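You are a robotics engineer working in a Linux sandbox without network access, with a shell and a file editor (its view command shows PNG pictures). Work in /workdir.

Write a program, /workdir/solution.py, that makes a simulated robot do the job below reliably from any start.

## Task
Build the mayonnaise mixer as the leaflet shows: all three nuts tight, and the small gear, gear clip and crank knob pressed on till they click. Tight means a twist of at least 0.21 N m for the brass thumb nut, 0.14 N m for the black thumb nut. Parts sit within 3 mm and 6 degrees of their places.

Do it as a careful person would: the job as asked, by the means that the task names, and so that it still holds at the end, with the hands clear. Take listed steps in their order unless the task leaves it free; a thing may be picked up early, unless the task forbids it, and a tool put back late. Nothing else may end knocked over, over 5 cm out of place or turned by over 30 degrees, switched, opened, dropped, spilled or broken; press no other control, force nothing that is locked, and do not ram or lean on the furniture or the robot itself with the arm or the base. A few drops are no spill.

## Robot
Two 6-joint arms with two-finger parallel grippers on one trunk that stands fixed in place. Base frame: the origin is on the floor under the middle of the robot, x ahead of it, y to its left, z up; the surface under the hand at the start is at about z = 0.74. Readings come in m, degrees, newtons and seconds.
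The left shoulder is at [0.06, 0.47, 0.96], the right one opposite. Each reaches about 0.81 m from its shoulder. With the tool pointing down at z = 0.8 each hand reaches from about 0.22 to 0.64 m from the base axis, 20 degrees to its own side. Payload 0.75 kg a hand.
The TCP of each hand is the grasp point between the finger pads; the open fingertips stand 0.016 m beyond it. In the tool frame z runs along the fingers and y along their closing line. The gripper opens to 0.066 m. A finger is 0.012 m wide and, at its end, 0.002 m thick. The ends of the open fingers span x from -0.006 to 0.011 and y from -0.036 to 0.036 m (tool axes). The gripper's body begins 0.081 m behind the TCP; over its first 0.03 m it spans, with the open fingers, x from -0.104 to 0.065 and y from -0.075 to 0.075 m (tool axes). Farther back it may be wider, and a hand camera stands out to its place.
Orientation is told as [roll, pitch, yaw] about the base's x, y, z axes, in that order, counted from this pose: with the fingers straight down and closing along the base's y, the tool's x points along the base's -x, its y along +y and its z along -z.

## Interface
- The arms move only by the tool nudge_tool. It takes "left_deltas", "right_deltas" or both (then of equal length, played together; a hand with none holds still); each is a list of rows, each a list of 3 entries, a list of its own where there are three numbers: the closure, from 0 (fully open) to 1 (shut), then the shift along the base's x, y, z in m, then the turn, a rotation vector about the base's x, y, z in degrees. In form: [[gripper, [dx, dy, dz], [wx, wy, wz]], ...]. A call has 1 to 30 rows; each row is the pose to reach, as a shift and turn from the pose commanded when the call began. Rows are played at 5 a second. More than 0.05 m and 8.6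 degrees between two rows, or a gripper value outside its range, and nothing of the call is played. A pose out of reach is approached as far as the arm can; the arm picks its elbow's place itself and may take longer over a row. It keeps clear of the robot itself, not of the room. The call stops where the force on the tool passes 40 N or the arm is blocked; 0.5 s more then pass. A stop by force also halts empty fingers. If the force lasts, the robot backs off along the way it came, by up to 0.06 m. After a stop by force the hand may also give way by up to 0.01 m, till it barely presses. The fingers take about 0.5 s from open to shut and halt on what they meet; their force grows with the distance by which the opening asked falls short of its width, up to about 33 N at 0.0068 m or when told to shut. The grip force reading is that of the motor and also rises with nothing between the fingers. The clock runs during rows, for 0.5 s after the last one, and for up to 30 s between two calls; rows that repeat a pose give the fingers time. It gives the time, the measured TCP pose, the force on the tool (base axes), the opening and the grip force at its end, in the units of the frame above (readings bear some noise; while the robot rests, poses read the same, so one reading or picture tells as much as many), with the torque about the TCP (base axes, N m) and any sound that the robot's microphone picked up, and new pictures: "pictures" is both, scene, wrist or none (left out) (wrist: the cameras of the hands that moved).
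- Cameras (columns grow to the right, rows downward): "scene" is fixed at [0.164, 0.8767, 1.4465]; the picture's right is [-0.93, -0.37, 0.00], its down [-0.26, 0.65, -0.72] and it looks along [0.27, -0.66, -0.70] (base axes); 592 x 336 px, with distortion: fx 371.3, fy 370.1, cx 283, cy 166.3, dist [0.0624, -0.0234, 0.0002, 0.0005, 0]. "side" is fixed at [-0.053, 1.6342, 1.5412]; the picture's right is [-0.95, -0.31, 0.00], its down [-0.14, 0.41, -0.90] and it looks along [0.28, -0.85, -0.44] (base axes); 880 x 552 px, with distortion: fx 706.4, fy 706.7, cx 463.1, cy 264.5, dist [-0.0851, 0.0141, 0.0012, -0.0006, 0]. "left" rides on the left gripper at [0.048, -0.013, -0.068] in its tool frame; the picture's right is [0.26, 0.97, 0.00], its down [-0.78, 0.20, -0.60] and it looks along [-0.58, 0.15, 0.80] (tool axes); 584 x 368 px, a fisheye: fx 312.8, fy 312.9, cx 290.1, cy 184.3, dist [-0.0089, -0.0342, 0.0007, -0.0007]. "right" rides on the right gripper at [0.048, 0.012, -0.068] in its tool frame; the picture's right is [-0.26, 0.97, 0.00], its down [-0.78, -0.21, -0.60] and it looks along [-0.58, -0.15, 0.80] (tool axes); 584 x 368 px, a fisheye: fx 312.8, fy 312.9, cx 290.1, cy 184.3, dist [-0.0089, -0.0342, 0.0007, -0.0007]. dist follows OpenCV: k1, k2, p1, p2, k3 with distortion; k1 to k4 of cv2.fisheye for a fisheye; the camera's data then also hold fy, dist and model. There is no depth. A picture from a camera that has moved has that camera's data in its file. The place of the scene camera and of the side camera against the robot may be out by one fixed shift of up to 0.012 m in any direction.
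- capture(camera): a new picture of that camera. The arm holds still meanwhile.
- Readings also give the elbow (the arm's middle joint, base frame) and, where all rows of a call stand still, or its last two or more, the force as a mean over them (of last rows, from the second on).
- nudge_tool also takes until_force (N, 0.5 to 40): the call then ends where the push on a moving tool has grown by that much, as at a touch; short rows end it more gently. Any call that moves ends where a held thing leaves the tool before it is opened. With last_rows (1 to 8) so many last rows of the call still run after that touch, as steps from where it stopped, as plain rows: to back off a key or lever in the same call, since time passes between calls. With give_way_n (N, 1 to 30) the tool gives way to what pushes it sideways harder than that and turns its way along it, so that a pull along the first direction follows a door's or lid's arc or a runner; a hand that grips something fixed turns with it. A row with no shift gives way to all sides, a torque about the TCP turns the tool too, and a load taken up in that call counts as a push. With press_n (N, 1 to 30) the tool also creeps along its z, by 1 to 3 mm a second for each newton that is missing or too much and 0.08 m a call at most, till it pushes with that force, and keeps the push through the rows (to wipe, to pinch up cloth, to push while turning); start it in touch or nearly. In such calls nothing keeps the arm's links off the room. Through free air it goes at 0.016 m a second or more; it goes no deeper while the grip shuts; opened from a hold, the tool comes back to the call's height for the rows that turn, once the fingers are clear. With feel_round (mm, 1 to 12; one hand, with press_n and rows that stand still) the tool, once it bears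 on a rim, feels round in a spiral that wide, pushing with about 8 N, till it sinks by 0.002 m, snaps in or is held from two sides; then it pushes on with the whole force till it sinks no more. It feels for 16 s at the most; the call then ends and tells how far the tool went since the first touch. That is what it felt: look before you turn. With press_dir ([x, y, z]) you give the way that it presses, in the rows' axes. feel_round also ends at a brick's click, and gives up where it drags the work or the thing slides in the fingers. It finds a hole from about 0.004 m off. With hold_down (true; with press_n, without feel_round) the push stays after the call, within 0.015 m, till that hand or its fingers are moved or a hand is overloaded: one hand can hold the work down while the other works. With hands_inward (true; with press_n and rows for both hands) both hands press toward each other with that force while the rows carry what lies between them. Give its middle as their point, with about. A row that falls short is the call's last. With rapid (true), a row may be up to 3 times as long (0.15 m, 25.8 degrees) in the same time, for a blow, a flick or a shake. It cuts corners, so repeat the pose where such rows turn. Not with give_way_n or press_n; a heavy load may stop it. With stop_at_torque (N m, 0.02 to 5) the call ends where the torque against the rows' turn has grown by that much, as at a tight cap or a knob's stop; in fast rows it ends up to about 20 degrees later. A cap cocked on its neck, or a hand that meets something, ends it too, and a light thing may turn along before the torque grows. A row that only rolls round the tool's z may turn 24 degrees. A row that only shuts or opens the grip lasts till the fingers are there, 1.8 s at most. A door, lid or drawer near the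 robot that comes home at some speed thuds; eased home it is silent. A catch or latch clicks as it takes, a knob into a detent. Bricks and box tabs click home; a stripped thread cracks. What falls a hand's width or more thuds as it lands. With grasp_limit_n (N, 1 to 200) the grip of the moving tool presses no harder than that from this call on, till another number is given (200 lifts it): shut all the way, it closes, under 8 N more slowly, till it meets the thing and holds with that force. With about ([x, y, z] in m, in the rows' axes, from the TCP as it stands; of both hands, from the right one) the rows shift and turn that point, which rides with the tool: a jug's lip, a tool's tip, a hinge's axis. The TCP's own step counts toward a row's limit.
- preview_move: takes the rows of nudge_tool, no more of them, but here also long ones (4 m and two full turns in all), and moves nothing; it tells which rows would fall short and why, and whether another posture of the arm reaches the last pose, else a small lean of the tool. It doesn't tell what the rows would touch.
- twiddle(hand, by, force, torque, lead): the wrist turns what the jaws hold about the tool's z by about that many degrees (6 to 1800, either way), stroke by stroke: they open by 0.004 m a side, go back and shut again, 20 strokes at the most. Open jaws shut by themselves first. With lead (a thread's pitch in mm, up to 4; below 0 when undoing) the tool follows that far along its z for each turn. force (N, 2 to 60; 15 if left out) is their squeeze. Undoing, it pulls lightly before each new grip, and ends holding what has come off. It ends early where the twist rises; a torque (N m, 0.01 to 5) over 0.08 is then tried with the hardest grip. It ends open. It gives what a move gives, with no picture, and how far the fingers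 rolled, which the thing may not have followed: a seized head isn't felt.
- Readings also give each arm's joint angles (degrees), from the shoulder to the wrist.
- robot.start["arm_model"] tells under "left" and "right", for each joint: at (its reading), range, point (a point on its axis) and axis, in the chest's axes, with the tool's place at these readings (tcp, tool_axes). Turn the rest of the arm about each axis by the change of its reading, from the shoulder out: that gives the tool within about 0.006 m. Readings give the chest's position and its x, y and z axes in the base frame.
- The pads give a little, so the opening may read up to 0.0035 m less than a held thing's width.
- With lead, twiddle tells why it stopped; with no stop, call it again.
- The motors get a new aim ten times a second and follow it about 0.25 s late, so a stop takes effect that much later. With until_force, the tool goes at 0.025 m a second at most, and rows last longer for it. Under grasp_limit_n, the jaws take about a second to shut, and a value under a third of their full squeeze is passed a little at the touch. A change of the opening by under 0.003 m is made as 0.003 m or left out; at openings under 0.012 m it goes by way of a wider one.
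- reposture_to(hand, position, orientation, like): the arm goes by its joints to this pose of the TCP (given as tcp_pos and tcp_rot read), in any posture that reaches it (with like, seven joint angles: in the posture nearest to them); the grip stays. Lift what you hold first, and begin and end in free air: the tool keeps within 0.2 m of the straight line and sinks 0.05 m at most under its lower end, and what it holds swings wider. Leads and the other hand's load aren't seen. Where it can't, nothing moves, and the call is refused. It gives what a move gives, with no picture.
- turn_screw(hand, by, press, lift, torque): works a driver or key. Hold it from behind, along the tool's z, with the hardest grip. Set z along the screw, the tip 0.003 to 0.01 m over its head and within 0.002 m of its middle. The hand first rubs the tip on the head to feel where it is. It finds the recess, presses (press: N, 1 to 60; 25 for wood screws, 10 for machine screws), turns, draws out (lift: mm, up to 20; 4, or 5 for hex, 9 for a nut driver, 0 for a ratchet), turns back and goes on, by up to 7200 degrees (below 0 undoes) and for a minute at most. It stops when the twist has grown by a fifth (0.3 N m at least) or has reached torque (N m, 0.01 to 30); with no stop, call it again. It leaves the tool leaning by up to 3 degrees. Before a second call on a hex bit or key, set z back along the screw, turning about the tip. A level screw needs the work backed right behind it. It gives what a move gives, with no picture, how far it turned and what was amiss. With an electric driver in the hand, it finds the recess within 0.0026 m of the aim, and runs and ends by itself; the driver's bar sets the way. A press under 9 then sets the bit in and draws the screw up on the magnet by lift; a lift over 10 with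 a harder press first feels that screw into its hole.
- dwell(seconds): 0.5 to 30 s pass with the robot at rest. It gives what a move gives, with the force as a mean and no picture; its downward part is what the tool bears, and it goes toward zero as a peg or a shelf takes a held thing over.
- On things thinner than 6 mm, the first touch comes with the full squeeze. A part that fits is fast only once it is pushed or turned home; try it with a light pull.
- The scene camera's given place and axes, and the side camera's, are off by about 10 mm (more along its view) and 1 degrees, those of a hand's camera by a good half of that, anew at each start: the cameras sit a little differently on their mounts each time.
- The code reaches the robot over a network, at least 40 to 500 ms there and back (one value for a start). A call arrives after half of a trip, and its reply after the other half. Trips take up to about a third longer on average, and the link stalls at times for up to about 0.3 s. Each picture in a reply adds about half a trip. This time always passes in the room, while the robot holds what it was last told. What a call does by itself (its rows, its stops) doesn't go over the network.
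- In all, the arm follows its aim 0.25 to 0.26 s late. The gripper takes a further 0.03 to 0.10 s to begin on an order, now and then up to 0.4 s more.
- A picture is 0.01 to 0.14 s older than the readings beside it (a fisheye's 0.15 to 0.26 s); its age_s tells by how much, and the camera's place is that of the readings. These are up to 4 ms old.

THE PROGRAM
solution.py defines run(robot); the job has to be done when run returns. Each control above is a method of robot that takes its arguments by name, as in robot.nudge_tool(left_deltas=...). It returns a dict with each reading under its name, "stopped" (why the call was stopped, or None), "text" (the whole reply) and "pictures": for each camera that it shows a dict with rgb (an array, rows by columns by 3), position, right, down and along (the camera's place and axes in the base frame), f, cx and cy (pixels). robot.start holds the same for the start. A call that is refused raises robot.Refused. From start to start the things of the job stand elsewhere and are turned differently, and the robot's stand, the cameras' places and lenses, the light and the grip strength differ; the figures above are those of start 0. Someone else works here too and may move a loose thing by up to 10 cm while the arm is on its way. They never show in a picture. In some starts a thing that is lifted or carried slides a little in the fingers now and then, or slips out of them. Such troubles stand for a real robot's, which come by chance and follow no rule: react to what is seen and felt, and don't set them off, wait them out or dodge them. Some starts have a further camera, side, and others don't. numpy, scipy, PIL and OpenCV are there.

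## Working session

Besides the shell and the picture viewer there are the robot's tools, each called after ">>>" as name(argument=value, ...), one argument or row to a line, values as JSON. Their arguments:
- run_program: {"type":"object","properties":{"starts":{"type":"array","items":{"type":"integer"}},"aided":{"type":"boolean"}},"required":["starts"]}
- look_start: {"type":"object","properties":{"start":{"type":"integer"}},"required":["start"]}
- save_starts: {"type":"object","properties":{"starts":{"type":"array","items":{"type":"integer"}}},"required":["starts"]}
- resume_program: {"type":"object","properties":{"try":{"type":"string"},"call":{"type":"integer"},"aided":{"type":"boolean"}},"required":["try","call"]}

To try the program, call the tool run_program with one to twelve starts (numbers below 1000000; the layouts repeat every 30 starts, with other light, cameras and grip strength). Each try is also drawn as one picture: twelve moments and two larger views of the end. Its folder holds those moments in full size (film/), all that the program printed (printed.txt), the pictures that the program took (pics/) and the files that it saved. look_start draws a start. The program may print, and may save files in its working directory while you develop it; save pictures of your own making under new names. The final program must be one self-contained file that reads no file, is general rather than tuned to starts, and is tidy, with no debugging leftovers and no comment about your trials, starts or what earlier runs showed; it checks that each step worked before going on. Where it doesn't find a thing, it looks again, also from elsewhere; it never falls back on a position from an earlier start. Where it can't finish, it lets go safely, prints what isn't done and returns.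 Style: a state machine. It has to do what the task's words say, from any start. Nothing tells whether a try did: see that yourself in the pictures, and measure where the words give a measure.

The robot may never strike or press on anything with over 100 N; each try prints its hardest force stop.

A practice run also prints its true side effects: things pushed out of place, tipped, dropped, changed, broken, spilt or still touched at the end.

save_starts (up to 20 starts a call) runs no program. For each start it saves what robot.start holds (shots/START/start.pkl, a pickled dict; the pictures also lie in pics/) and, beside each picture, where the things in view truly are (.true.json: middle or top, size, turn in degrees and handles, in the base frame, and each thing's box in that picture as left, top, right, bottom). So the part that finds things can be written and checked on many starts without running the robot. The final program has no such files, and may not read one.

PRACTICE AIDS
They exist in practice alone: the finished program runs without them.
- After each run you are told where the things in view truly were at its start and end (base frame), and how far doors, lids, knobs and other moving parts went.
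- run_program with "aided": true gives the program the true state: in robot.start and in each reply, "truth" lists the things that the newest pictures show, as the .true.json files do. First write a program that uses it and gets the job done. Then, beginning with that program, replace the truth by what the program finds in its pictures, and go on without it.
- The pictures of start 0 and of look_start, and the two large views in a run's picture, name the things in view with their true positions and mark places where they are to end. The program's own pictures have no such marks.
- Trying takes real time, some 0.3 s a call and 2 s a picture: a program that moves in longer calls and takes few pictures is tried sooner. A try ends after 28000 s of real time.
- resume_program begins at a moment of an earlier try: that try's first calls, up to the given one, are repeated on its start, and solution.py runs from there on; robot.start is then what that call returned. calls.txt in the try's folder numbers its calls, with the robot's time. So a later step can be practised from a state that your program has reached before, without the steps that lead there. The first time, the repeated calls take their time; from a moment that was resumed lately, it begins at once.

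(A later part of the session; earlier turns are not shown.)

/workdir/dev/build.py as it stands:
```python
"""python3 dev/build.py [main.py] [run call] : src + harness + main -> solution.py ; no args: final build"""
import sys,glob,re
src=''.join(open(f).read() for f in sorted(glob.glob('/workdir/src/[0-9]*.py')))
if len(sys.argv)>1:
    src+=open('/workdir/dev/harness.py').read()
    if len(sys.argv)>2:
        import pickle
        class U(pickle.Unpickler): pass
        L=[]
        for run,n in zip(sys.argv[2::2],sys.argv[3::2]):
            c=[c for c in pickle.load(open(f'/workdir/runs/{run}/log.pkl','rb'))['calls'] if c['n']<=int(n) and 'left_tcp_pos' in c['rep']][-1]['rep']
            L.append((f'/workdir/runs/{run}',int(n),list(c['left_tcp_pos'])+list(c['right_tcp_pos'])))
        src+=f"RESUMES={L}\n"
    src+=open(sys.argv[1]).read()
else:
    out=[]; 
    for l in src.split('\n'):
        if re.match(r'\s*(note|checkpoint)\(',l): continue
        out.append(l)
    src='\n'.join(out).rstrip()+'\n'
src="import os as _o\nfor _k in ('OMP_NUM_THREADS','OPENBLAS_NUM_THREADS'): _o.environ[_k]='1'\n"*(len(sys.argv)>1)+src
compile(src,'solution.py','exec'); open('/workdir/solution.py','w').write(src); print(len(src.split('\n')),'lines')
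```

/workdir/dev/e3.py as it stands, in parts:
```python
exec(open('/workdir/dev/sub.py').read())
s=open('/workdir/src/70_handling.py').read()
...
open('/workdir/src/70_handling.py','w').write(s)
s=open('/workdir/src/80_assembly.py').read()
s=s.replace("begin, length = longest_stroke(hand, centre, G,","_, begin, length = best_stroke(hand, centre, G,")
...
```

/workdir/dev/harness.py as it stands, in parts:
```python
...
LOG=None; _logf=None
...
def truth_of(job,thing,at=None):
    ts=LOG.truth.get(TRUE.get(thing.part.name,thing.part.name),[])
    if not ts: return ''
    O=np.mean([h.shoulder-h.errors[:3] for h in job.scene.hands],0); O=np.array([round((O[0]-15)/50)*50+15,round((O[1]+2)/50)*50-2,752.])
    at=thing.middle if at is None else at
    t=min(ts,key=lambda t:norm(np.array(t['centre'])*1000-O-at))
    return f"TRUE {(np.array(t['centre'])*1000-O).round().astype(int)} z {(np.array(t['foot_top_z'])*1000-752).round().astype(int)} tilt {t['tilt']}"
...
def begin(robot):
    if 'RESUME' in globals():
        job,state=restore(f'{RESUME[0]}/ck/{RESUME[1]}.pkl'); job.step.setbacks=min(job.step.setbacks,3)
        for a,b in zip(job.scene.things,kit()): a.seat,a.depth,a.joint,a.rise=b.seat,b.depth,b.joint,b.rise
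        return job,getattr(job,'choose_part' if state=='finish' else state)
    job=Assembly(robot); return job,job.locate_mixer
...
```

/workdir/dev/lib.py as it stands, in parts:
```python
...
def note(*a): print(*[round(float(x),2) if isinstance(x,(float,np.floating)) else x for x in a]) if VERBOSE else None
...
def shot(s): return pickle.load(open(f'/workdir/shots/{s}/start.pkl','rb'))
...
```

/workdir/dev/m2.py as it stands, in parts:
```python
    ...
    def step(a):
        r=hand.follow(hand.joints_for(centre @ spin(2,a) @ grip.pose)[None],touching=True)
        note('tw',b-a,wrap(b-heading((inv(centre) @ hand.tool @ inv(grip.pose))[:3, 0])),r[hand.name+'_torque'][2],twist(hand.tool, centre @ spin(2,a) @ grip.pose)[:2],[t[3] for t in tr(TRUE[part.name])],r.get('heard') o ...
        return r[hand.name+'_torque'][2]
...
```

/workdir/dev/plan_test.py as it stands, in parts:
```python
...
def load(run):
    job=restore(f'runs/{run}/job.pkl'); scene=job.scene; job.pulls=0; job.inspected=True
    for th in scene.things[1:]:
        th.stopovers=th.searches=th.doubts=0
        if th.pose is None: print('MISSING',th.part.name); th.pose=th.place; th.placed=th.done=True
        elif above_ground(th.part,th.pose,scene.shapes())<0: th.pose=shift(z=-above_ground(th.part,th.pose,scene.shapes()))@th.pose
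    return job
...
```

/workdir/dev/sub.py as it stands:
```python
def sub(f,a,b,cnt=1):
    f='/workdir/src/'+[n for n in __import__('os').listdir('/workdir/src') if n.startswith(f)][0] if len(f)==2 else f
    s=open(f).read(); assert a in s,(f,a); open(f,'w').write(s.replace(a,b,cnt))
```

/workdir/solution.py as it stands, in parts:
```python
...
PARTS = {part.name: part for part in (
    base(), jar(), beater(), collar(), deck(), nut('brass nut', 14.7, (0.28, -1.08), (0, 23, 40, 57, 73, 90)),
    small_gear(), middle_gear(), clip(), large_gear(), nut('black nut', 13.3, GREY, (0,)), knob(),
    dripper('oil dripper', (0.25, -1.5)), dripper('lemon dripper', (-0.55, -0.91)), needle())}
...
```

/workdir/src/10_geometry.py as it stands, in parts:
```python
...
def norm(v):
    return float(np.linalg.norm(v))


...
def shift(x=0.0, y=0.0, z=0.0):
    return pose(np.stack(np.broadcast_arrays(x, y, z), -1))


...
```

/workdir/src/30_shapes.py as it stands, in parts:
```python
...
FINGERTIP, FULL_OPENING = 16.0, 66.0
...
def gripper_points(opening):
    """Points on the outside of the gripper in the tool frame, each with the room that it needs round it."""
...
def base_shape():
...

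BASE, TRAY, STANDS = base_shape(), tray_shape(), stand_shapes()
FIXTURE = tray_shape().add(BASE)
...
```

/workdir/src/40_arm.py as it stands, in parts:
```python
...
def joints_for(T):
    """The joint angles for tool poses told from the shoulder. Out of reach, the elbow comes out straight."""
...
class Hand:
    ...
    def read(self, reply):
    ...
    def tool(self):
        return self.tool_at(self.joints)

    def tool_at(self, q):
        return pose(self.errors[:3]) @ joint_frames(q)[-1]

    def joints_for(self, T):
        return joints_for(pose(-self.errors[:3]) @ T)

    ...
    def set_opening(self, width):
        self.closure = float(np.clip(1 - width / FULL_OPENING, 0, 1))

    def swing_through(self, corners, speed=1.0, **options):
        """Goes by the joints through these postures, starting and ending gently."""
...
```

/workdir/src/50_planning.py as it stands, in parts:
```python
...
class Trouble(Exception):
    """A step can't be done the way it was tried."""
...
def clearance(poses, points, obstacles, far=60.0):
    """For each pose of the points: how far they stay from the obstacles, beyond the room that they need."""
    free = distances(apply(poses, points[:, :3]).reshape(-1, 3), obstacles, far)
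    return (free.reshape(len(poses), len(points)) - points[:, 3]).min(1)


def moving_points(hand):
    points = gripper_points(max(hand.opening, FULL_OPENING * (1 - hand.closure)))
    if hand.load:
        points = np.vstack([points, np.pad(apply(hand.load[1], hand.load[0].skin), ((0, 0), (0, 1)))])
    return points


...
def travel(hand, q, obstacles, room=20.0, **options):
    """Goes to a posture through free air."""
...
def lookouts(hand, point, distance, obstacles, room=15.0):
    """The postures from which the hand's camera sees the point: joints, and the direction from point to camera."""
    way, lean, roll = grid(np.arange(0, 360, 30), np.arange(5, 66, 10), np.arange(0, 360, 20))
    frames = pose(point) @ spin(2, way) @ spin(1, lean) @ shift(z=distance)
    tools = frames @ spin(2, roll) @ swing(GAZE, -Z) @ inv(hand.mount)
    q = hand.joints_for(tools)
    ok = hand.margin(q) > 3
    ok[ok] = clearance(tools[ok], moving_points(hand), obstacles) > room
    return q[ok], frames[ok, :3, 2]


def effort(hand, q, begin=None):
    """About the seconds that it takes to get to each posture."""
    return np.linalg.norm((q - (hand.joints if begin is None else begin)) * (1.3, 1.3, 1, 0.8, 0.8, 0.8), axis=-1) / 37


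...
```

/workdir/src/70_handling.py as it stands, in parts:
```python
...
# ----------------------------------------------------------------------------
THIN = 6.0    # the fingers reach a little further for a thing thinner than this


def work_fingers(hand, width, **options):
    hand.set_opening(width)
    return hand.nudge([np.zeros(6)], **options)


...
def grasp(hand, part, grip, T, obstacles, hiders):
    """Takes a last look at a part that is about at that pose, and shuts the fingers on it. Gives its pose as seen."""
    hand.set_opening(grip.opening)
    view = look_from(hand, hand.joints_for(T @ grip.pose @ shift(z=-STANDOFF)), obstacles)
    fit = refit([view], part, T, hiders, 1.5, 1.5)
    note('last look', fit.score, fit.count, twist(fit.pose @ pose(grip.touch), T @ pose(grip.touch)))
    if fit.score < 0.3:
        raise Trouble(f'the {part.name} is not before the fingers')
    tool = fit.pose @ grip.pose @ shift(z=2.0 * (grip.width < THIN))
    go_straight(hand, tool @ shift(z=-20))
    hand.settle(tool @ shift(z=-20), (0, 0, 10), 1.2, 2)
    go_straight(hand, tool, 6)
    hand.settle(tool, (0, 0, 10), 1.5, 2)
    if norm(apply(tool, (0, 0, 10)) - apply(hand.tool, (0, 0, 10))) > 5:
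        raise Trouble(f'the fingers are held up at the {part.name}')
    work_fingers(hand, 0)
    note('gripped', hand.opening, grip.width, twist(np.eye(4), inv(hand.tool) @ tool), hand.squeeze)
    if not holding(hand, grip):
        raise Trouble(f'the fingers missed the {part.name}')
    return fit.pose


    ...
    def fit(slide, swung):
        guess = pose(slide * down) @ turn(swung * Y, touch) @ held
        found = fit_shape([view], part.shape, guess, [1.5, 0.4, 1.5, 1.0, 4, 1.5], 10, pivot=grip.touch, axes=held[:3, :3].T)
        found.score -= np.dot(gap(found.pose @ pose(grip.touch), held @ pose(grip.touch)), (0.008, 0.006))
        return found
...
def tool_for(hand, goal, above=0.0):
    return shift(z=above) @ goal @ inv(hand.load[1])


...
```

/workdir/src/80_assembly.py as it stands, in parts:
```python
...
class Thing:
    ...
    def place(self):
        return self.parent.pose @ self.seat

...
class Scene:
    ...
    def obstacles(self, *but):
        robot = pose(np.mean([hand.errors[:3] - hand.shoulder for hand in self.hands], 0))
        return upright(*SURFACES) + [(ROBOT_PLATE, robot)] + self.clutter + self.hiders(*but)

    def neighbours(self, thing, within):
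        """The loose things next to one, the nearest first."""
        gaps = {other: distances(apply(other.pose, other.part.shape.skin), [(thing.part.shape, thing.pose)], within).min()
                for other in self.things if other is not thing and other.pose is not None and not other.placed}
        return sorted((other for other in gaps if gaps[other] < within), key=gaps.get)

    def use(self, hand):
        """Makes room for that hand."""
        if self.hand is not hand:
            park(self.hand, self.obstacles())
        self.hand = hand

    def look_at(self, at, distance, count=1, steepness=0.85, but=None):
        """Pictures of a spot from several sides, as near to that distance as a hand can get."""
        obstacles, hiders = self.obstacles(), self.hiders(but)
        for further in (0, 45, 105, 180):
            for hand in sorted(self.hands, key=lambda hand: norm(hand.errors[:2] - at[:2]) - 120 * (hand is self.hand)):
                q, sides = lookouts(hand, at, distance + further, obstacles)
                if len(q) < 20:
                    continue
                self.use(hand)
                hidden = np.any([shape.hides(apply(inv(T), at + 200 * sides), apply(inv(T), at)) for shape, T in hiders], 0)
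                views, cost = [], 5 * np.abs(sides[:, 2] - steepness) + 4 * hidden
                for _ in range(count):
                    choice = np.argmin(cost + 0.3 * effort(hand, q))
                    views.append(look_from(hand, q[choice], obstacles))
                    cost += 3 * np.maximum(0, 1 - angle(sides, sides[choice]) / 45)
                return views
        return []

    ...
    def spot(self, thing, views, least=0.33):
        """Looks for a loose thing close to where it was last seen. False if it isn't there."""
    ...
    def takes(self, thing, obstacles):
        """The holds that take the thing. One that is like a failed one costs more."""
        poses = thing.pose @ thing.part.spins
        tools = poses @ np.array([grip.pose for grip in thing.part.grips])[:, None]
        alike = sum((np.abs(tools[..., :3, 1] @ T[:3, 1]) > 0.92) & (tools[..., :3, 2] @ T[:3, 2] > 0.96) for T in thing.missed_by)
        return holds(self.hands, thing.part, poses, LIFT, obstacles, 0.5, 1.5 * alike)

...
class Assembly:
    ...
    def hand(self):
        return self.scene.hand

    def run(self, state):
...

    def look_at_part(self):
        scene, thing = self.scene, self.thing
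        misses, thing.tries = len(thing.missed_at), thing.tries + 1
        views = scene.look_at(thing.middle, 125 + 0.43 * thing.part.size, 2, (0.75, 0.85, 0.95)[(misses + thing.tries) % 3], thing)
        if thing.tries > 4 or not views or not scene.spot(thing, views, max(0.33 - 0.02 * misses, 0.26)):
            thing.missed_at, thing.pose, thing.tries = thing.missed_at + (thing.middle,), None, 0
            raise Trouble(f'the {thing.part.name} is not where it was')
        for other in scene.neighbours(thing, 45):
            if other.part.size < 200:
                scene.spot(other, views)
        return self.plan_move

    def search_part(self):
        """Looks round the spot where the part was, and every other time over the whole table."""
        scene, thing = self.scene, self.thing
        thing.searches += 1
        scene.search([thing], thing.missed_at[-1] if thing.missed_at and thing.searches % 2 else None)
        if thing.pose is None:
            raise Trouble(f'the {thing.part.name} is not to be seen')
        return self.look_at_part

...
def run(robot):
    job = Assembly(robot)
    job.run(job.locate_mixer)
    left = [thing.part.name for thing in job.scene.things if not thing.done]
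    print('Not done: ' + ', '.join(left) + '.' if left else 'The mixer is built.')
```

```bash
cd /workdir && cat > /tmp/e4.py <<'EOF'
exec(open('/workdir/dev/sub.py').read())
s=open('/workdir/src/80_assembly.py').read()
a=s.index("    def look_at_part(self):"); b=s.index("    def search_part(self):")
s=s[:a]+'''    def look_at_part(self):
        """Looks closely at the part, and if it doesn't show, from further off, where the hand shades it less."""
        scene, thing = self.scene, self.thing
        misses, thing.tries = len(thing.missed_at), thing.tries + 1
        for look in range(2 if thing.tries <= 4 else 0):
            steepness = (0.75, 0.85, 0.95)[(misses + thing.tries + look) % 3]
            views = scene.look_at(thing.middle, 125 + 50 * look + 0.43 * thing.part.size, 2, steepness, thing)
            if views and scene.spot(thing, views, 0.33 if look else max(0.33 - 0.02 * misses, 0.26)):
                for other in scene.neighbours(thing, 45):
                    if other.part.size < 200:
                        scene.spot(other, views)
                return self.plan_move
        thing.missed_at, thing.pose, thing.tries = thing.missed_at + (thing.middle,), None, 0
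        raise Trouble(f'the {thing.part.name} is not where it was')

'''+s[b:]
open('/workdir/src/80_assembly.py','w').write(s)
sub('80',"""                self.use(hand)
                hidden =""","""                self.use(hand)
                hidden =""")
sub('80',"""                    choice = np.argmin(cost + 0.3 * effort(hand, q))
                    views""","""                    if clearance(hand.tool[None], OPEN_GRIPPER, obstacles)[0] > 8:
                        hand.set_opening(FULL_OPENING)
                    choice = np.argmin(cost + 0.3 * effort(hand, q))
                    views""")
sub('50',"    ok[ok] = clearance(tools[ok], moving_points(hand), obstacles) > room\n","    ok[ok] = clearance(tools[ok], np.vstack([moving_points(hand), OPEN_GRIPPER]), obstacles) > room\n")
sub('30',"BASE, TRAY, STANDS = base_shape()","OPEN_GRIPPER = gripper_points(FULL_OPENING)\nBASE, TRAY, STANDS = base_shape()")
sub('80',"0.5, 1.5 * alike)","0.5, 2.5 * alike)")
EOF
python3 /tmp/e4.py; grep -h -B7 -A1 "SETBACK.*\(fingers missed\|held up\)" runs/03[01]*/log.txt | grep -v STATE | cut -c1-190
```

```text
[582 1318s cpu214] spot black nut 0.57 303 [ 0.83  1.83 -3.91] 8.45 -5.01
[582 1318s cpu214] spot knob 0.84 87 [-0.93 -1.   -0.51] 0.19 -0.53
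[582 1318s cpu214] plan left inf least 2.6 2.12 lean 0 [ 0.   0.  10.5] 40.6
[582 1318s cpu214] stopover 8.46 ('right', -10, array([-143., -128.,    0.]), np.float64(0.0))
[583 1324s cpu214] last look 0.6 170 [-0.64  0.32  0.81 -2.96  7.36  0.13]
[588 1330s cpu215] SETBACK the fingers are held up at the black nut
--
[44 187s cpu116] spot jar 0.58 1266 [-0.67  0.13 -2.76] 0.43 -3.17
[44 187s cpu117] spot collar 0.85 498 [ 0.96 -0.1  -1.29] 0.27 -1.52
[44 187s cpu117] plan left 2.36 least 1.0 1.21 lean -28 [53.2  0.  62. ] 24
[45 191s cpu117] last look 0.61 579 [ 1.1   0.68 -1.01  0.   -0.24 -0.  ]
[51 200s cpu117] SETBACK the fingers are held up at the jar
--
[400 1075s cpu156] spot middle gear 0.86 393 [-10.04  -4.79  -7.91] 0.28 0.17
[400 1075s cpu156] plan right 5.22 least 2.16 2.17 lean -36 [0.  0.  7.5] 58
[401 1082s cpu156] last look 0.83 204 [-0.83 -0.66  0.01  0.29 -0.09  0.14]
[407 1090s cpu156] gripped 0.0 44 [-6.86 -2.8  -6.03  0.96 -0.11 -0.77] 19.4
[407 1090s cpu156] SETBACK the fingers missed the middle gear
--
[135 399s cpu179] spot brass nut 0.61 366 [-1.12  1.25 -2.38] 0.8 -2.5
[135 399s cpu180] plan right 3.0 least 1.15 1.28 lean -28 [ 0.   0.  10.5] 43.4
[136 404s cpu180] last look 0.72 186 [-0.52 -0.35 -0.26 -1.02  0.28  0.  ]
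[139 408s cpu180] gripped 0.0 29.4 [-0.35  0.67  1.08 -0.08  0.   -0.03] 25.5
[139 408s cpu180] SETBACK the fingers missed the brass nut
--
[561 1402s cpu192] stroke 34.95 2139.52 0 [ 3.14 -3.45  1.33] [ 2.71 -0.33] 0.13 27.6 None  [-32.0]
[565 1413s cpu192] stroke 27.45 2166.97 1 [ 2.89 -2.73  1.02] [ 2.96 -0.39] -0.2 27.8 stopped in row 1  [-52.0]
[571 1425s cpu192] stroke 35.68 2202.64 1 [ 7.69 -5.4  -1.07] [ 2.95 -0.39] 0.35 28.0 None  [-54.0]
[574 1429s cpu192] SETBACK the fingers missed the black nut
--
[45 200s cpu128] spot jar 0.57 1203 [ 0.71 -2.64 -2.04] 0.45 -2.47
[45 200s cpu129] spot collar 0.86 485 [ 0.11  0.43 -1.55] 0.43 -1.91
[45 200s cpu129] plan left 2.37 least 1.01 1.23 lean -28 [53.2  0.  62. ] 24
[46 203s cpu129] last look 0.58 576 [ 0.82  1.21 -0.8   0.03 -0.2  -0.  ]
[52 211s cpu129] SETBACK the fingers are held up at the jar
--
[669 1694s cpu188] stroke 69.67 1895.99 0 [-0.41 -0.2   2.26] [0.58 1.75] 0.09 32.7 None  [140.0]
[673 1702s cpu188] stroke 70.23 1966.22 0 [-0.2  -0.17  1.09] [0.58 1.71] 0.14 32.9 None  [70.0]
[677 1710s cpu188] stroke 70.0 2036.22 0 [-0.34 -0.36  1.39] [0.62 2.07] 0.11 33.0 None  [0.0]
[682 1717s cpu188] SETBACK the fingers missed the black nut
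--
[44 163s cpu122] spot jar 0.56 1246 [-0.57 -1.15 -1.39] 0.25 -1.63
[44 163s cpu123] spot oil dripper 0.55 271 [ 2.91  1.82 -0.06] 1.37 -0.17
[44 163s cpu123] plan left 2.46 least 0.99 0.99 lean -28 [53.2  0.  62. ] 24
[45 168s cpu123] last look 0.57 580 [ 0.21  1.26 -0.24  0.13 -0.51 -0.  ]
[50 174s cpu123] SETBACK the fingers are held up at the jar
--
[46 180s cpu121] spot jar 0.59 1234 [ 0.21 -2.5  -1.22] 0.05 -1.27
[46 180s cpu122] spot oil dripper 0.82 432 [-1.06  0.83 -0.55] 0.37 -0.58
[46 180s cpu122] plan left 2.5 least 0.99 1.02 lean -28 [53.2  0.  62. ] 24
[47 185s cpu122] last look 0.61 543 [ 0.56  1.41 -0.65  0.24 -0.49  0.  ]
[52 191s cpu122] SETBACK the fingers are held up at the jar
--
[357 960s cpu159] spot middle gear 0.85 396 [0.81 0.12 0.52] 0.26 0.42
[357 960s cpu159] plan right 5.23 least 1.84 1.55 lean 36 [0.  0.  7.5] 58
[358 964s cpu159] last look 0.86 200 [-0.18 -0.47  0.46  0.08  0.04  0.01]
[363 970s cpu159] gripped 16.9 44 [-0.35  2.85 -2.4  -0.99 -0.13 -0.13] 32.2
[363 970s cpu159] SETBACK the fingers missed the middle gear
```

```bash
cd /workdir && for f in runs/03[01]*/log.txt runs/026*/log.txt; do awk -v f=$f '/STATE/{st=$0} /\] plan /{pl=$0} /\] stopover/{so=$0} st~/take_part middle gear/ && /gripped|in hand/{sub(/^[^]]*\] /,"");printf "%s %s ; ", substr(f,6,12),$0; n=1} END{if(n)print ""}' $f; done | sed 's/  */ /g' | cut -c1-330; python3 - <<'EOF'
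import pickle,numpy as np
np.set_printoptions(precision=3,suppress=True,linewidth=200)
import glob
for f in glob.glob('runs/03[01]*/log.txt'):
    for l in open(f):
        if 'held up at the jar' in l:
            n=int(l[1:].split()[0]); print(f)
            for c in pickle.load(open(f.replace('log.txt','log.pkl'),'rb'))['calls']:
                if n-5<c['n']<=n+1:
                    r=c['rep']; d=c['kw'].get('left_deltas'); print('  ',c['n'],len(d),np.array(d[-1][1])*1000,np.array(r['left_tcp_pos'])*1000,r['left_contact_force'],r['left_joint angles'],[ (t['centre'],t['tilt']) for t in r.get('truth',[]) if t['name']=='mixer jar'])
EOF
```

```text
030_start100 gripped 42.8 44 [-0.82 -0.3 0.15 -0.02 0.08 0.05] 32.8 ; 030_start100 in hand 0.72 178 42.8 [-0.51 0.11 0.7 0.16 -0.16 -0.05] ; 
030_start106 gripped 42.8 44 [-0.72 2.55 1. -0.15 -0.21 0.23] 24.6 ; 030_start106 in hand 0.79 179 42.8 [-1.73 0.2 0.33 -0.04 -0.09 -0.03] ; 
030_start111 gripped 42.8 44 [-1.36 1.1 0.47 -0.15 -0.21 -0.02] 33.7 ; 030_start111 in hand 0.77 177 42.8 [-0.93 -0.02 0.15 0.52 -0.04 0.17] ; 
030_start114 gripped 42.1 44 [-1.22 1.62 0.48 -0.34 -0.11 0.04] 30.9 ; 030_start114 in hand 0.75 178 42.1 [-1.23 -0.16 1.23 -2.55 0.02 -2.75] ; 
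030_start127 gripped 0.0 44 [-6.86 -2.8 -6.03 0.96 -0.11 -0.77] 19.4 ; 030_start127 gripped 43.6 44 [ 0.39 -0.52 1.82 0.32 -0.42 0.27] 23.9 ; 030_start127 in hand 0.81 187 43.6 [-0.94 -0. 0.63 -0.03 -0.13 -0.29] ; 
030_start75/ gripped 42.2 44 [-1.15 0.27 -0.41 -0.22 0.43 -0.13] 32.9 ; 030_start75/ in hand 0.76 179 42.2 [-1.06 0.15 0.12 0. 0.36 0.27] ; 
030_start77/ gripped 43.5 44 [-0.39 -0.53 0.61 0.3 -0.59 -0.28] 27.8 ; 030_start77/ in hand 0.81 187 43.5 [-0.36 0.25 0.06 -0.09 0.29 0.24] ; 
030_start78/ gripped 43.6 44 [ 0.78 -2.2 0.36 0.15 -0.21 0.04] 33.0 ; 030_start78/ in hand 0.84 187 43.6 [-0.48 0.07 0.03 -0.08 0.1 0.01] ; 
030_start79/ gripped 42.3 44 [-0.55 1.28 -0.61 -0.08 0.01 0.13] 32.9 ; 030_start79/ in hand 0.76 179 42.3 [-1.73 0.01 0.28 0.2 -0.02 0.66] ; 
030_start82/ gripped 42.5 44 [-0.69 -1.16 -0.38 -0.03 -0.23 0.09] 27.9 ; 030_start82/ in hand 0.77 179 42.5 [-0.94 0.25 0.14 0.09 0.14 -0.03] ; 
030_start83/ gripped 42.7 44 [-0.78 -0.4 0. -0.25 0.81 0.11] 33.1 ; 030_start83/ in hand 0.68 178 42.7 [-0.33 0.03 0.12 0.05 -0.14 -0.08] ; 
030_start86/ gripped 42.6 44 [-1.81 -0.07 0.69 -0.08 -0.21 -0.11] 33.3 ; 030_start86/ in hand 0.81 179 42.6 [-0.99 0.15 0.12 -0.11 -0.2 0.17] ; 
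031_start140 gripped 42.6 44 [-1.29 0.73 -0.85 -0.05 -0.17 0.05] 31.0 ; 031_start140 in hand 0.79 179 42.6 [-0.09 -0.13 -0.13 0.26 -0.07 -0.02] ; 
031_start145 gripped 43.5 44 [-0.18 0.43 0.37 -0.16 -0.33 -0.45] 31.1 ; 031_start145 in hand 0.79 189 43.5 [-0.64 0.14 0.67 -0.06 0.65 0.5 ] ; 
031_start147 gripped 42.3 44 [-0.96 0.03 -0.61 0.45 -0.18 0.02] 29.4 ; 031_start147 in hand 0.76 179 42.3 [-1.35 0.63 0.59 -0.16 0.35 0.21] ; 
031_start148 gripped 42.5 44 [ 1.04 0.46 1.27 -0.06 0.27 -0.22] 25.8 ; 031_start148 in hand 0.58 180 42.5 [-0.12 0.02 -0.01 0.14 -0.28 0.35] ; 
031_start149 gripped 42.5 44 [ 0.56 0.26 -0.49 -0.03 0.03 0.15] 32.8 ; 031_start149 in hand 0.77 179 42.5 [-0.7 0.14 -0.09 -0.02 0.19 0.5 ] ; 
031_start150 gripped 16.9 44 [-0.35 2.85 -2.4 -0.99 -0.13 -0.13] 32.2 ; 031_start150 gripped 43.5 44 [-0.66 0.32 0.09 -0.03 -0.27 -0.12] 31.8 ; 031_start150 in hand 0.79 187 43.5 [ 0.01 -0.04 0.65 -0.05 0.05 0.26] ; 
031_start151 gripped 43.7 44 [-2.38 0.72 0.2 -0.17 -0.31 0.72] 27.9 ; 031_start151 in hand 0.81 189 43.7 [-1.8 0.4 -0.07 0.4 0.34 -0.32] ; 
031_start152 gripped 43.4 44 [-1.04 2.51 -0.96 -0.45 -0.23 -0.11] 32.9 ; 031_start152 in hand 0.78 188 43.4 [0.13 0.22 0.25 0.44 0.17 0.06] ; 
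031_start153 gripped 42.6 44 [ 1.43 0.1 0.63 -0.21 0.03 -0.02] 28.3 ; 031_start153 in hand 0.78 180 42.6 [-0.47 -0.02 0.09 0.11 -0.06 -0. ] ; 
031_start156 gripped 43.5 44 [-4.12 -1.13 -3.18 0.51 0.37 -0.06] 25.9 ; 031_start156 in hand 0.73 189 43.5 [-1.69 -0.02 -1.23 -0.41 -0.27 0.27] ; 
031_start162 gripped 42.6 44 [ 2.09 -0.3 1.44 -0.34 0.17 0.12] 29.4 ; 031_start162 in hand 0.72 175 42.6 [ 2.6 0.28 0.1 0.12 0.73 -0.16] ; 
031_start164 gripped 43.5 44 [-1.81 1.25 1.76 -0.04 -0.16 -0.26] 27.3 ; 031_start164 in hand 0.76 187 43.5 [-1.35 0.07 -0.21 0.03 -0.09 0.36] ; 
026_start64/ gripped 42.6 44 [-1.62 -1.27 0.59 0.19 -0.08 0.11] 31.5 ; 026_start64/ in hand 0.81 180 42.6 [-0.76 0.15 -0.09 -0.01 0.1 -0.25] ; 
026_start65/ gripped 43.3 44 [-0.59 1.09 0.03 -0.1 -0.24 0.2 ] 27.9 ; 026_start65/ in hand 0.65 188 43.3 [-0.25 -0. 0.53 -0.28 0.18 -0.08] ; 
026_start66/ gripped 43.7 44 [-1.62 0.01 0.95 -0.16 -0.99 0.01] 30.0 ; 026_start66/ in hand 0.78 188 43.7 [-2.25 0. -0.13 0.19 -0.64 -0.06] ; 
026_start68/ gripped 43.4 44 [-0.3 0.41 0.51 0.06 -0.25 -0.2 ] 33.4 ; 026_start68/ in hand 0.82 181 43.4 [ 0.03 0.07 -0.16 -0.09 0.06 0.22] ; 
026_start69/ gripped 43.4 44 [-0.39 2.18 -2.21 -0.49 -0.41 -0.32] 33.4 ; 026_start69/ in hand 0.63 189 43.4 [ 0.89 0.05 -0.15 0.92 2.01 0.36] ; 
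026_start70/ gripped 42.8 44 [ 1.06 1.31 0.46 -0.16 0.02 -0.49] 24.6 ; 026_start70/ in hand 0.65 179 42.8 [0.29 0.18 0.44 0.2 0.13 0.37] ; 
026_start71/ gripped 43.5 44 [-1.03 -0.9 -0.01 -0.11 0.02 -0.02] 33.1 ; 026_start71/ in hand 0.83 188 43.5 [-1.41 0.1 0.03 0.38 -0.12 -0.07] ; 
026_start72/ gripped 42.2 44 [-0.05 -1.2 1.23 0.11 -0.15 0.19] 32.8 ; 026_start72/ in hand 0.75 175 42.2 [ 0.31 0.52 0.05 -0.44 0.79 -0.29] ; 
026_start73/ gripped 42.2 44 [-2.03 0.89 -0.48 -0.16 -0.14 0.21] 32.7 ; 026_start73/ in hand 0.82 180 42.2 [-0.47 0.16 0.12 0.58 -0.2 0.18] ; 
026_start74/ gripped 43.5 44 [-0.99 0.27 0.43 -0.09 0.1 -0.41] 23.5 ; 026_start74/ in hand 0.73 188 43.5 [-1.4 0.28 -1.13 -0.25 -0.65 0. ] ; 
026_start76/ gripped 42.2 44 [-1.89 0.61 -0.79 -0.48 -0.19 0.23] 33.0 ; 026_start76/ in hand 0.8 180 42.2 [-1.01 0.11 0.16 0.22 0.17 0.07] ; 
026_start81/ gripped 42.5 44 [-0.28 0.95 0.3 0.04 0.07 -0.07] 32.9 ; 026_start81/ in hand 0.78 178 42.5 [-1.36 0.16 0.01 -0.1 -0.16 0.29] ; 
runs/030_start78/log.txt
   48 1 [-0.312 -1.891  0.379] [555.5 146.4 835.7] [-3.3, 1.9, 0.7] [35.5, 39.3, 0.0, 79.0, -12.3, 34.9, 33.1] [([0.575, 0.188, 0.789], 0)]
   49 1 [ 0.763 -1.097 16.156] [553.7 145.7 837.8] [4.8, -3.5, -3.8] [35.5, 39.0, 0.0, 79.0, -11.3, 35.5, 32.3] [([0.575, 0.188, 0.789], 0)]
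   50 4 [  8.15   -0.499 -35.471] [562.1 143.  824.5] [-19.3, 14.0, 10.5] [35.4, 41.8, 0.0, 76.6, -12.4, 35.1, 32.4] [([0.575, 0.188, 0.789], 0)]
   51 3 [ -3.679   3.563 -10.144] [564.  142.9 825.7] [-8.1, 7.1, 16.7] [35.5, 41.7, 0.0, 77.0, -13.7, 34.1, 33.4] [([0.575, 0.188, 0.789], 0)]
   52 3 [-0.574  0.915 -5.161] [563.7 143.4 825.8] [-14.2, 13.2, 20.1] [35.6, 41.6, 0.0, 77.1, -14.4, 34.2, 34.5] [([0.575, 0.188, 0.789], 0)]
   53 5 [-23.049  -1.81   54.645] [540.7 150.3 847.7] [9.7, -5.6, -3.8] [36.5, 36.0, 0.0, 82.5, -14.3, 35.6, 36.2] [([0.575, 0.188, 0.789], 0)]
runs/030_start79/log.txt
   46 2 [22.296 -4.135 -7.018] [503.5  88.8 838.2] [-3.9, 4.0, 2.4] [45.1, 38.8, 0.0, 79.7, -21.5, 37.6, 44.8] [([0.525, 0.138, 0.789], 0)]
   47 1 [-4.215  5.83  -8.154] [502.7  90.7 835.4] [0.6, -1.1, 2.8] [45.1, 38.9, 0.0, 80.1, -21.9, 37.5, 44.8] [([0.525, 0.138, 0.789], 0)]
   48 4 [ 13.079  -6.463 -12.246] [509.7  87.2 823. ] [-15.0, 14.9, 9.4] [44.9, 41.4, 0.0, 78.0, -22.5, 37.0, 44.3] [([0.525, 0.138, 0.789], 0)]
   49 3 [-2.915  4.334 -9.524] [511.2  86.7 823.7] [-10.9, 11.6, 14.9] [45.0, 41.5, 0.0, 78.0, -23.6, 36.7, 45.1] [([0.526, 0.138, 0.789], 0)]
   50 3 [-0.001  1.151 -4.346] [511.8  86.1 823.6] [-11.8, 11.3, 16.8] [45.0, 41.5, 0.0, 78.1, -24.2, 36.3, 46.2] [([0.526, 0.137, 0.789], 0)]
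   51 5 [-23.539  -1.595  53.823] [492.3  95.  848. ] [7.9, -6.2, -3.1] [46.0, 36.0, 0.0, 82.9, -24.1, 38.3, 47.8] [([0.526, 0.137, 0.789], 0)]
runs/030_start127/log.txt
   47 1 [1.066 0.033 0.137] [553.6 141.8 838. ] [-4.8, 3.1, 2.2] [36.4, 38.9, 0.0, 80.0, -15.1, 33.6, 40.2] [([0.575, 0.188, 0.789], 0)]
   48 1 [ 0.548 -0.696 16.385] [551.3 142.9 837.3] [0.7, -2.0, -4.8] [36.4, 38.8, 0.0, 79.9, -14.4, 34.4, 39.4] [([0.575, 0.188, 0.789], 0)]
   49 4 [  8.534  -1.348 -34.649] [560.  139.4 825.4] [-19.8, 13.5, 10.6] [36.1, 41.5, 0.0, 77.6, -14.4, 33.6, 38.1] [([0.575, 0.188, 0.789], 0)]
   50 3 [-3.142  3.892 -9.796] [561.9 138.5 826.2] [-11.7, 8.4, 16.4] [36.2, 41.5, 0.0, 77.7, -15.5, 32.8, 39.1] [([0.576, 0.188, 0.789], 0)]
   51 3 [-0.325  1.196 -4.643] [561.5 138.9 825.8] [-16.3, 12.7, 18.7] [36.2, 41.5, 0.0, 77.7, -15.7, 33.0, 39.9] [([0.576, 0.187, 0.789], 0)]
   52 5 [-23.     -1.768  54.159] [541.4 147.7 848.4] [9.5, -6.0, -3.4] [37.0, 35.8, 0.0, 83.2, -16.5, 34.2, 42.3] [([0.576, 0.187, 0.789], 0)]
runs/030_start86/log.txt
   48 2 [20.198 -3.846 -7.086] [499.1  83.8 838.1] [-7.5, 7.2, 2.3] [46.7, 39.1, 0.0, 79.5, -25.8, 38.6, 47.6] [([0.525, 0.138, 0.789], 0)]
   49 2 [-2.439  3.287 -7.053] [500.3  83.5 835.6] [-1.4, 1.6, 2.2] [46.6, 39.4, 0.0, 79.8, -26.3, 37.6, 47.7] [([0.525, 0.138, 0.789], 0)]
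   50 4 [ 12.463  -6.66  -12.222] [508.5  78.2 825.2] [-15.7, 14.1, 8.7] [46.3, 42.1, 0.0, 76.7, -26.1, 37.8, 46.9] [([0.525, 0.138, 0.789], 0)]
   51 3 [-2.689  4.913 -9.85 ] [509.5  77.7 826.1] [-7.8, 9.2, 14.7] [46.5, 42.1, 0.0, 76.8, -27.1, 37.6, 47.8] [([0.525, 0.138, 0.789], 0)]
   52 3 [-0.116  1.417 -4.97 ] [510.   77.7 826.6] [-10.3, 10.4, 18.7] [46.5, 42.1, 0.0, 76.9, -27.8, 37.5, 48.4] [([0.525, 0.138, 0.789], 0)]
   53 5 [-22.944  -1.058  55.047] [490.2  87.2 849.9] [7.0, -7.5, -3.3] [47.5, 36.6, 0.0, 81.9, -27.5, 39.3, 49.6] [([0.526, 0.138, 0.789], 0)]
```

```bash
cd /workdir && cat > /tmp/e5.py <<'EOF'
exec(open('/workdir/dev/sub.py').read())
sub('70',"THIN = 6.0    # the fingers reach a little further for a thing thinner than this\n\n\n","")
sub('70',"""    tool = fit.pose @ grip.pose @ shift(z=2.0 * (grip.width < THIN))
""","""    low = grip.width < 6 or part.name == 'middle gear'    # for these the fingertips go down to the ground
    tool = fit.pose @ grip.pose @ shift(z=2.0 * low)
""")
EOF
python3 /tmp/e5.py; cat > dev/m6.py <<'EOF'
MOST_SETBACKS=8
_give_up=Assembly.give_up
def give_up(s):
    note('SKIPPED',s.step.part.name,truth_of(s,s.step,s.step.place[:3,3])); _give_up(s); s.step.done=True; SKIPPED.append(s.step.part.name)
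    if s.step.pose is None: s.step.pose=s.step.place
    return s.choose_part if LOG.t<3700 else s.finish
Assembly.give_up=give_up; SKIPPED=[]; DROPS=[]
def reach_for_nut(s): s.thing.done=True; return s.choose_part
Assembly.reach_for_nut=reach_for_nut
_bring=Assembly.bring_over
def bring_over(s,goal,rise,higher=12):
    th,hand=s.thing,s.hand
    if th not in DROPS or s.stopover or LOG.t>3000: return _bring(s,goal,rise,higher)
    DROPS.remove(th); got=[]
    hand.swing_through=lambda c,**k: (got.append(np.array(c)),{'stopped':None})[1]
    try: travel(hand,hand.joints_for(tool_for(hand,goal,rise+higher)),s.scene.obstacles())
    finally: del hand.swing_through
    c=np.vstack([hand.joints,got[0]]); fine=np.concatenate([np.linspace(a,b,20,endpoint=False) for a,b in zip(c,c[1:])])
    d=np.r_[0,np.cumsum(np.linalg.norm(np.diff(hand.tool_at(fine)[:,:3,3],axis=0),axis=1))]; n=max(2,int(np.searchsorted(d,RNG.uniform(0.1,0.8)*d[-1])))
    hand.swing_through([fine[i] for i in range(20,n,20)]+[fine[n]])
    work_fingers(hand,s.grip.opening); work_fingers(hand,0,pictures='both')
    note('DROP',th.part.name,(hand.tool@hand.load[1])[:3,3].round(),truth_of(s,th,hand.tool[:3,3]*(1,1,0)))
    raise Trouble('dropped on purpose')
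Assembly.bring_over=bring_over
def main(robot):
    global RNG
    RNG=np.random.default_rng(int(1e4*sum(map(abs,robot.start['left_tcp_pos']+robot.start['right_tcp_pos']))))
    job,state=begin(robot); T=job.scene.things
    w=np.array([0,0,1,1,0,3,3,3,3,3,1.5,3,3,1.5,1.5,1.5,1.5]); DROPS.extend(T[k] for k in RNG.choice(len(T),7,False,w/w.sum()))
    note('TO DROP',[t.part.name for t in DROPS])
    for _ in range(5):
        try: job.run(state); break
        except Exception: note('CRASH',_tb.format_exc()); print(_tb.format_exc()[-300:]); state=job.give_up
    left=[t.part.name for t in job.scene.things if not t.done]+SKIPPED
    print('Not done:',left) if left else print('built'); note('END',left)
EOF
python3 - <<'EOF'
import re
s=open('/workdir/dev/m6.py').read()
s="_print=print\ndef print(*a):\n    if not str(a[0]).startswith('Setback'): _print(*a)\n"+s
open('/workdir/dev/m6.py','w').write(s)
EOF
sed -n 1,8p src/70_handling.py; export OMP_NUM_THREADS=1 OPENBLAS_NUM_THREADS=1; (python3 dev/plan_test.py $(cat v/runsA) > v/planA.txt 2>&1 &); python3 dev/plan_test.py $(cat v/runsB) > v/planB.txt 2>&1; sleep 10; cat v/plan[AB].txt | cut -c1-330; python3 -c "
exec(open('/workdir/dev/lib.py').read()); print({n:len(p.grips) for n,p in PARTS.items()}); print(type(shot(0)['left_tcp_pos']))"
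```

```text
# ----------------------------------------------------------------------------
# What a hand does with a part.
# ----------------------------------------------------------------------------
def work_fingers(hand, width, **options):
    hand.set_opening(width)
    return hand.nudge([np.zeros(6)], **options)


60 8s/1s  jar:l-10 beater:l-20 collar:l-10 deck:r36 brassn:r-44 brassn:r-20 smallg:r-28 middle:r36 clip:l-20 largeg:l-36@0 blackn:l-36 knob:l108>(85) knob:l-44 oildri:l-10 lemond:l-20 needle:l60 needle:l76
62 5s/1s  jar:l-36 beater:r-36 collar:l-36 deck:r-10 brassn:l-36 brassn:r0 smallg:r-20 middle:r-28 clip:r-28 largeg:r36@0 blackn:r-44 knob:r60 oildri:l-36 lemond:l-44 needle:l-60 needle:l84
64 6s/1s  jar:l-36 beater:l-44 collar:l-36 deck:r-20 brassn:r-36 brassn:r-10 smallg:r-28 middle:r-28 clip:r-28 largeg:r44@0 blackn:r-44 knob:r84 oildri:l-36 lemond:l-44 needle:l-44 needle:l-44
66 7s/1s  jar:l-36 beater:r-20 collar:l-36 deck:r-10 brassn:r-20 brassn:r-20 smallg:r-10 middle:r-28 clip:r-28 largeg:r-28@0 blackn:r-28 knob:r-36 oildri:l-36 lemond:l-44 needle:l-44 needle:l60
38 7s/1s  jar:l-10 beater:l-20 collar:l-10 deck:r28 brassn:r-44 brassn:r20 smallg:r-36 middle:r-44 clip:l-20 largeg:l-36@0 blackn:l-36 knob:l-44 oildri:l-52 lemond:l-20 needle:l60 needle:l-52
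70 7s/1s  jar:l-36 beater:r-20 collar:l-36 deck:r-10 brassn:r-20 brassn:r0 smallg:r-10 middle:r-20 clip:r-20 largeg:r28@0 blackn:r-28 knob:r60 oildri:l-36 lemond:l-44 needle:l-52 needle:l-52
42 6s/1s  jar:l-36 beater:r-44 collar:l-36 deck:r-20 brassn:r-36 brassn:r-10 smallg:r-28 middle:r36 clip:r-28 largeg:r44@0 blackn:r-44 knob:l-124>(85) knob:r44 oildri:l-36 lemond:l44 needle:l-44 needle:l-44
44 9s/1s  jar:l-20 beater:l-28 collar:l-20 deck:r-20 brassn:r44 brassn:r-28 smallg:r-28 middle:r-36 clip:l-28 largeg:r0>(0) largeg:r-52@0 blackn:l-44 knob:l92>(85) knob:l-52 oildri:l-20 lemond:l28 needle:l84 needle:l84>(83) needle:l-44
46 9s/1s  jar:l-10 beater:l-20 collar:l-10 deck:r-10 brassn:r36 brassn:r0 smallg:r-20 middle:r-28 clip:l-28 largeg:r-36@0 blackn:r-28 knob:r-36 oildri:l-10 lemond:l52 needle:l-10 needle:l84>(83) needle:l36
48 6s/1s  jar:l-28 beater:l-36 collar:l-28 deck:r36 brassn:r-44 brassn:r-20 smallg:r-28 middle:r-36 clip:l-36 PULL:l-52[-27  23] largeg:l-44@0 blackn:l-44 knob:l-52 oildri:l-20 lemond:l28 needle:l-36 needle:l-52
50 8s/1s  jar:r-28 beater:r-10 collar:l44 deck:r0 brassn:r0 brassn:r0 smallg:r-10 middle:r-20 clip:r-28 largeg:r0@0 blackn:r-20 knob:r-20 oildri:l-44 lemond:l-44 needle:l-44 needle:r-52
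52 8s/1s  jar:l-36 beater:r-20 collar:l44 deck:r0 brassn:r84 brassn:r-20 smallg:r-10 middle:r-10 clip:r10 largeg:r-20@0 blackn:r-20 knob:r84>(85) knob:r36 oildri:l44 lemond:r-36 needle:l-44 needle:l76
84 5s/1s  jar:l-36 beater:l-44 collar:l-36 deck:r44 brassn:r-52 brassn:r-28 smallg:r-36 middle:r36 clip:r-44 PULL:r-52[-27 -23] largeg:r-52@0 blackn:r-52 knob:r-52 oildri:l68 lemond:l-44 needle:l-44 needle:l-52
56 7s/1s  jar:l-36 beater:r-20 collar:l-36 deck:r0 brassn:r-20 brassn:r0 smallg:r-20 middle:r-20 clip:r20 largeg:r-28@0 blackn:r-28 knob:r-36 oildri:l-36 lemond:l-44 needle:l-44 needle:l-84>(83) needle:l-52
58 8s/1s  jar:r-28 beater:r-10 collar:l44 deck:r0 brassn:r0 brassn:r0 smallg:r-10 middle:r0 clip:r0 largeg:r0@0 blackn:r-20 knob:r-20 oildri:l60 lemond:l-44 needle:l-44 needle:l-52
91 5s/1s  jar:l-36 beater:r-36 collar:l-36 deck:r20 brassn:r-36 brassn:r-10 smallg:r-28 middle:r-28 clip:r-28 largeg:r44@0 blackn:r-44 knob:r-52 oildri:l-36 lemond:l-44 needle:l-52 needle:l-52
63 7s/1s  jar:l-28 beater:l-36 collar:l-28 deck:r-10 brassn:r-28 brassn:r0 smallg:r-20 middle:r-28 clip:r-20 largeg:r44@0 blackn:r-36 knob:r76 oildri:l68 lemond:l36 needle:l60 needle:l100>(83) needle:l-44
65 7s/1s  jar:l-36 beater:r-28 collar:l-36 deck:r-10 brassn:r-20 brassn:r-20 smallg:r-36 middle:r-20 clip:r-20 largeg:r28@0 blackn:r-28 knob:r68 oildri:l-36 lemond:l-44 needle:l68 needle:l76
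97 8s/1s  jar:l-28 beater:l-28 collar:l-28 deck:r36 brassn:l-20 brassn:r-20 smallg:r-36 middle:r-36 clip:l-36 PULL:l-52[-23  27] largeg:r-52@0 blackn:l-36 knob:l-68>(85) knob:l-52 oildri:l-20 lemond:l-28 needle:l-36 needle:l68
69 10s/2s  jar:r-28 beater:r-10 collar:l44 deck:r0 brassn:r-10 brassn:r0 smallg:r-10 middle:r-20 clip:r-20 largeg:r-20@0 blackn:r-20 knob:r-28 oildri:l52 lemond:l0>(0) lemond:r-10 needle:l84>(83) needle:l-52 needle:r68
71 7s/1s  jar:l-20 beater:l-28 collar:l-20 deck:r-20 brassn:r-36 brassn:r-10 smallg:r-28 middle:r-28 clip:l-28 largeg:r44@0 blackn:r-44 knob:l-68 oildri:l-20 lemond:l-28 needle:l92 needle:l-52
43 6s/1s  jar:l-36 beater:r-36 collar:l-36 deck:r-20 brassn:l-36 brassn:r-10 smallg:r-20 middle:r-36 clip:r-28 largeg:r44@0 blackn:r-44 knob:r-52 oildri:l-36 lemond:l-44 needle:l-52 needle:l84
45 7s/1s  jar:l-28 beater:r-28 collar:l-28 deck:r-10 brassn:r-28 brassn:r-20 smallg:r-10 middle:r-36 clip:r-20 largeg:r36@0 blackn:r-36 knob:r-36 oildri:l-28 lemond:l36 needle:l68 needle:l-52
47 7s/1s  jar:l-20 beater:l-28 collar:l-20 deck:r-20 brassn:r-36 brassn:r-10 smallg:r-28 middle:r-28 clip:l-28 largeg:r44@0 blackn:l-44 knob:l-52 oildri:l-20 lemond:l28 needle:l-52 needle:l68
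49 7s/1s  jar:l-28 beater:r-28 collar:l-28 deck:r-10 brassn:r-28 brassn:r0 smallg:r-20 middle:r-20 clip:r-28 largeg:r36@0 blackn:r-36 knob:r92 oildri:l-28 lemond:l84 needle:l36 needle:l-52
51 12s/2s  jar:r-28 beater:r-10 collar:l28>(0) collar:r-20 PULL:r-44[-29 -20] smallg:r20>(0)! deck:r0 brassn:r0 brassn:r0 smallg:r10 middle:r-20 clip:r20 largeg:r0@0 blackn:r-20 knob:r-10 oildri:l-60 lemond:l-10>(0) lemond:r0 needle:l84>(83) needle:r44 needle:l68>(83) needle:r36
53 7s/1s  jar:l-36 beater:r-20 collar:l44 deck:r-10 brassn:r20 brassn:r-10 smallg:r-28 middle:r-10 clip:r-20 largeg:r28@0 blackn:r-28 knob:r-36 oildri:l44 lemond:r-36 needle:l52 needle:l-84>(83) needle:l-52
85 7s/1s  jar:l-20 beater:l-28 collar:l-20 deck:r-20 brassn:r-36 brassn:r-10 smallg:r-36 middle:r-28 clip:l-28 largeg:r44@0 blackn:l-44 knob:l-52 oildri:l-20 lemond:l28 needle:l-84>(83) needle:l-44 needle:l52
87 9s/1s  jar:l-28 beater:l-28 collar:l-28 deck:r0 brassn:r-20 brassn:r-20 smallg:r-10 middle:r-10 clip:r-20 largeg:r28@0 blackn:r-20 knob:r-28 oildri:l28 lemond:l-44 needle:l140>(120) needle:l76 needle:l-52
59 7s/1s  jar:l-36 beater:r-20 collar:l44 deck:r0 brassn:r28 brassn:r0 smallg:r-36 middle:r-10 clip:r-20 largeg:r-28@0 blackn:r-28 knob:r60 oildri:l-36 lemond:l-44 needle:l84 needle:l76
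{'base': 1512, 'jar': 26, 'beater': 92, 'collar': 104, 'deck': 104, 'brass nut': 190, 'small gear': 238, 'middle gear': 64, 'clip': 228, 'large gear': 360, 'black nut': 190, 'knob': 390, 'oil dripper': 338, 'lemon dripper': 338, 'needle': 315}
<class 'list'>
```

```bash
cd /workdir && export OMP_NUM_THREADS=1 OPENBLAS_NUM_THREADS=1; mkdir -p /tmp/olddev && sed 's#/workdir/src/#/workdir/old/src_j0/#' dev/lib.py > /tmp/olddev/lib.py && sed 's#/workdir/dev/lib.py#/tmp/olddev/lib.py#' dev/plan_test.py > /tmp/olddev/plan_test.py && (python3 /tmp/olddev/plan_test.py $(cat v/runsA) > v/oplanA.txt 2>&1 &); python3 /tmp/olddev/plan_test.py $(cat v/runsB) > v/oplanB.txt 2>&1; sleep 8; python3 - <<'EOF'
import difflib
for s in 'AB':
    for a,b in zip(open(f'/workdir/v/oplan{s}.txt'),open(f'/workdir/v/plan{s}.txt')):
        A,B=a.split()[2:],b.split()[2:]
        for t,i,j,k,l in difflib.SequenceMatcher(None,A,B).get_opcodes():
            if t!='equal': print(a[:2],A[i:j],'->',B[k:l])
EOF
python3 dev/build.py && python3 dev/lint.py; python3 dev/build.py dev/m6.py; python3 -m pyflakes solution.py 2>&1 | grep -i "undefined" | head
```

```text
2446 lines
unread attrs set()
long [(687, 153), (2262, 151), (2332, 151)]
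[]
2596 lines
```

```bash
cd /workdir && cp -r src old/src_j
```

```text
(no output)
```

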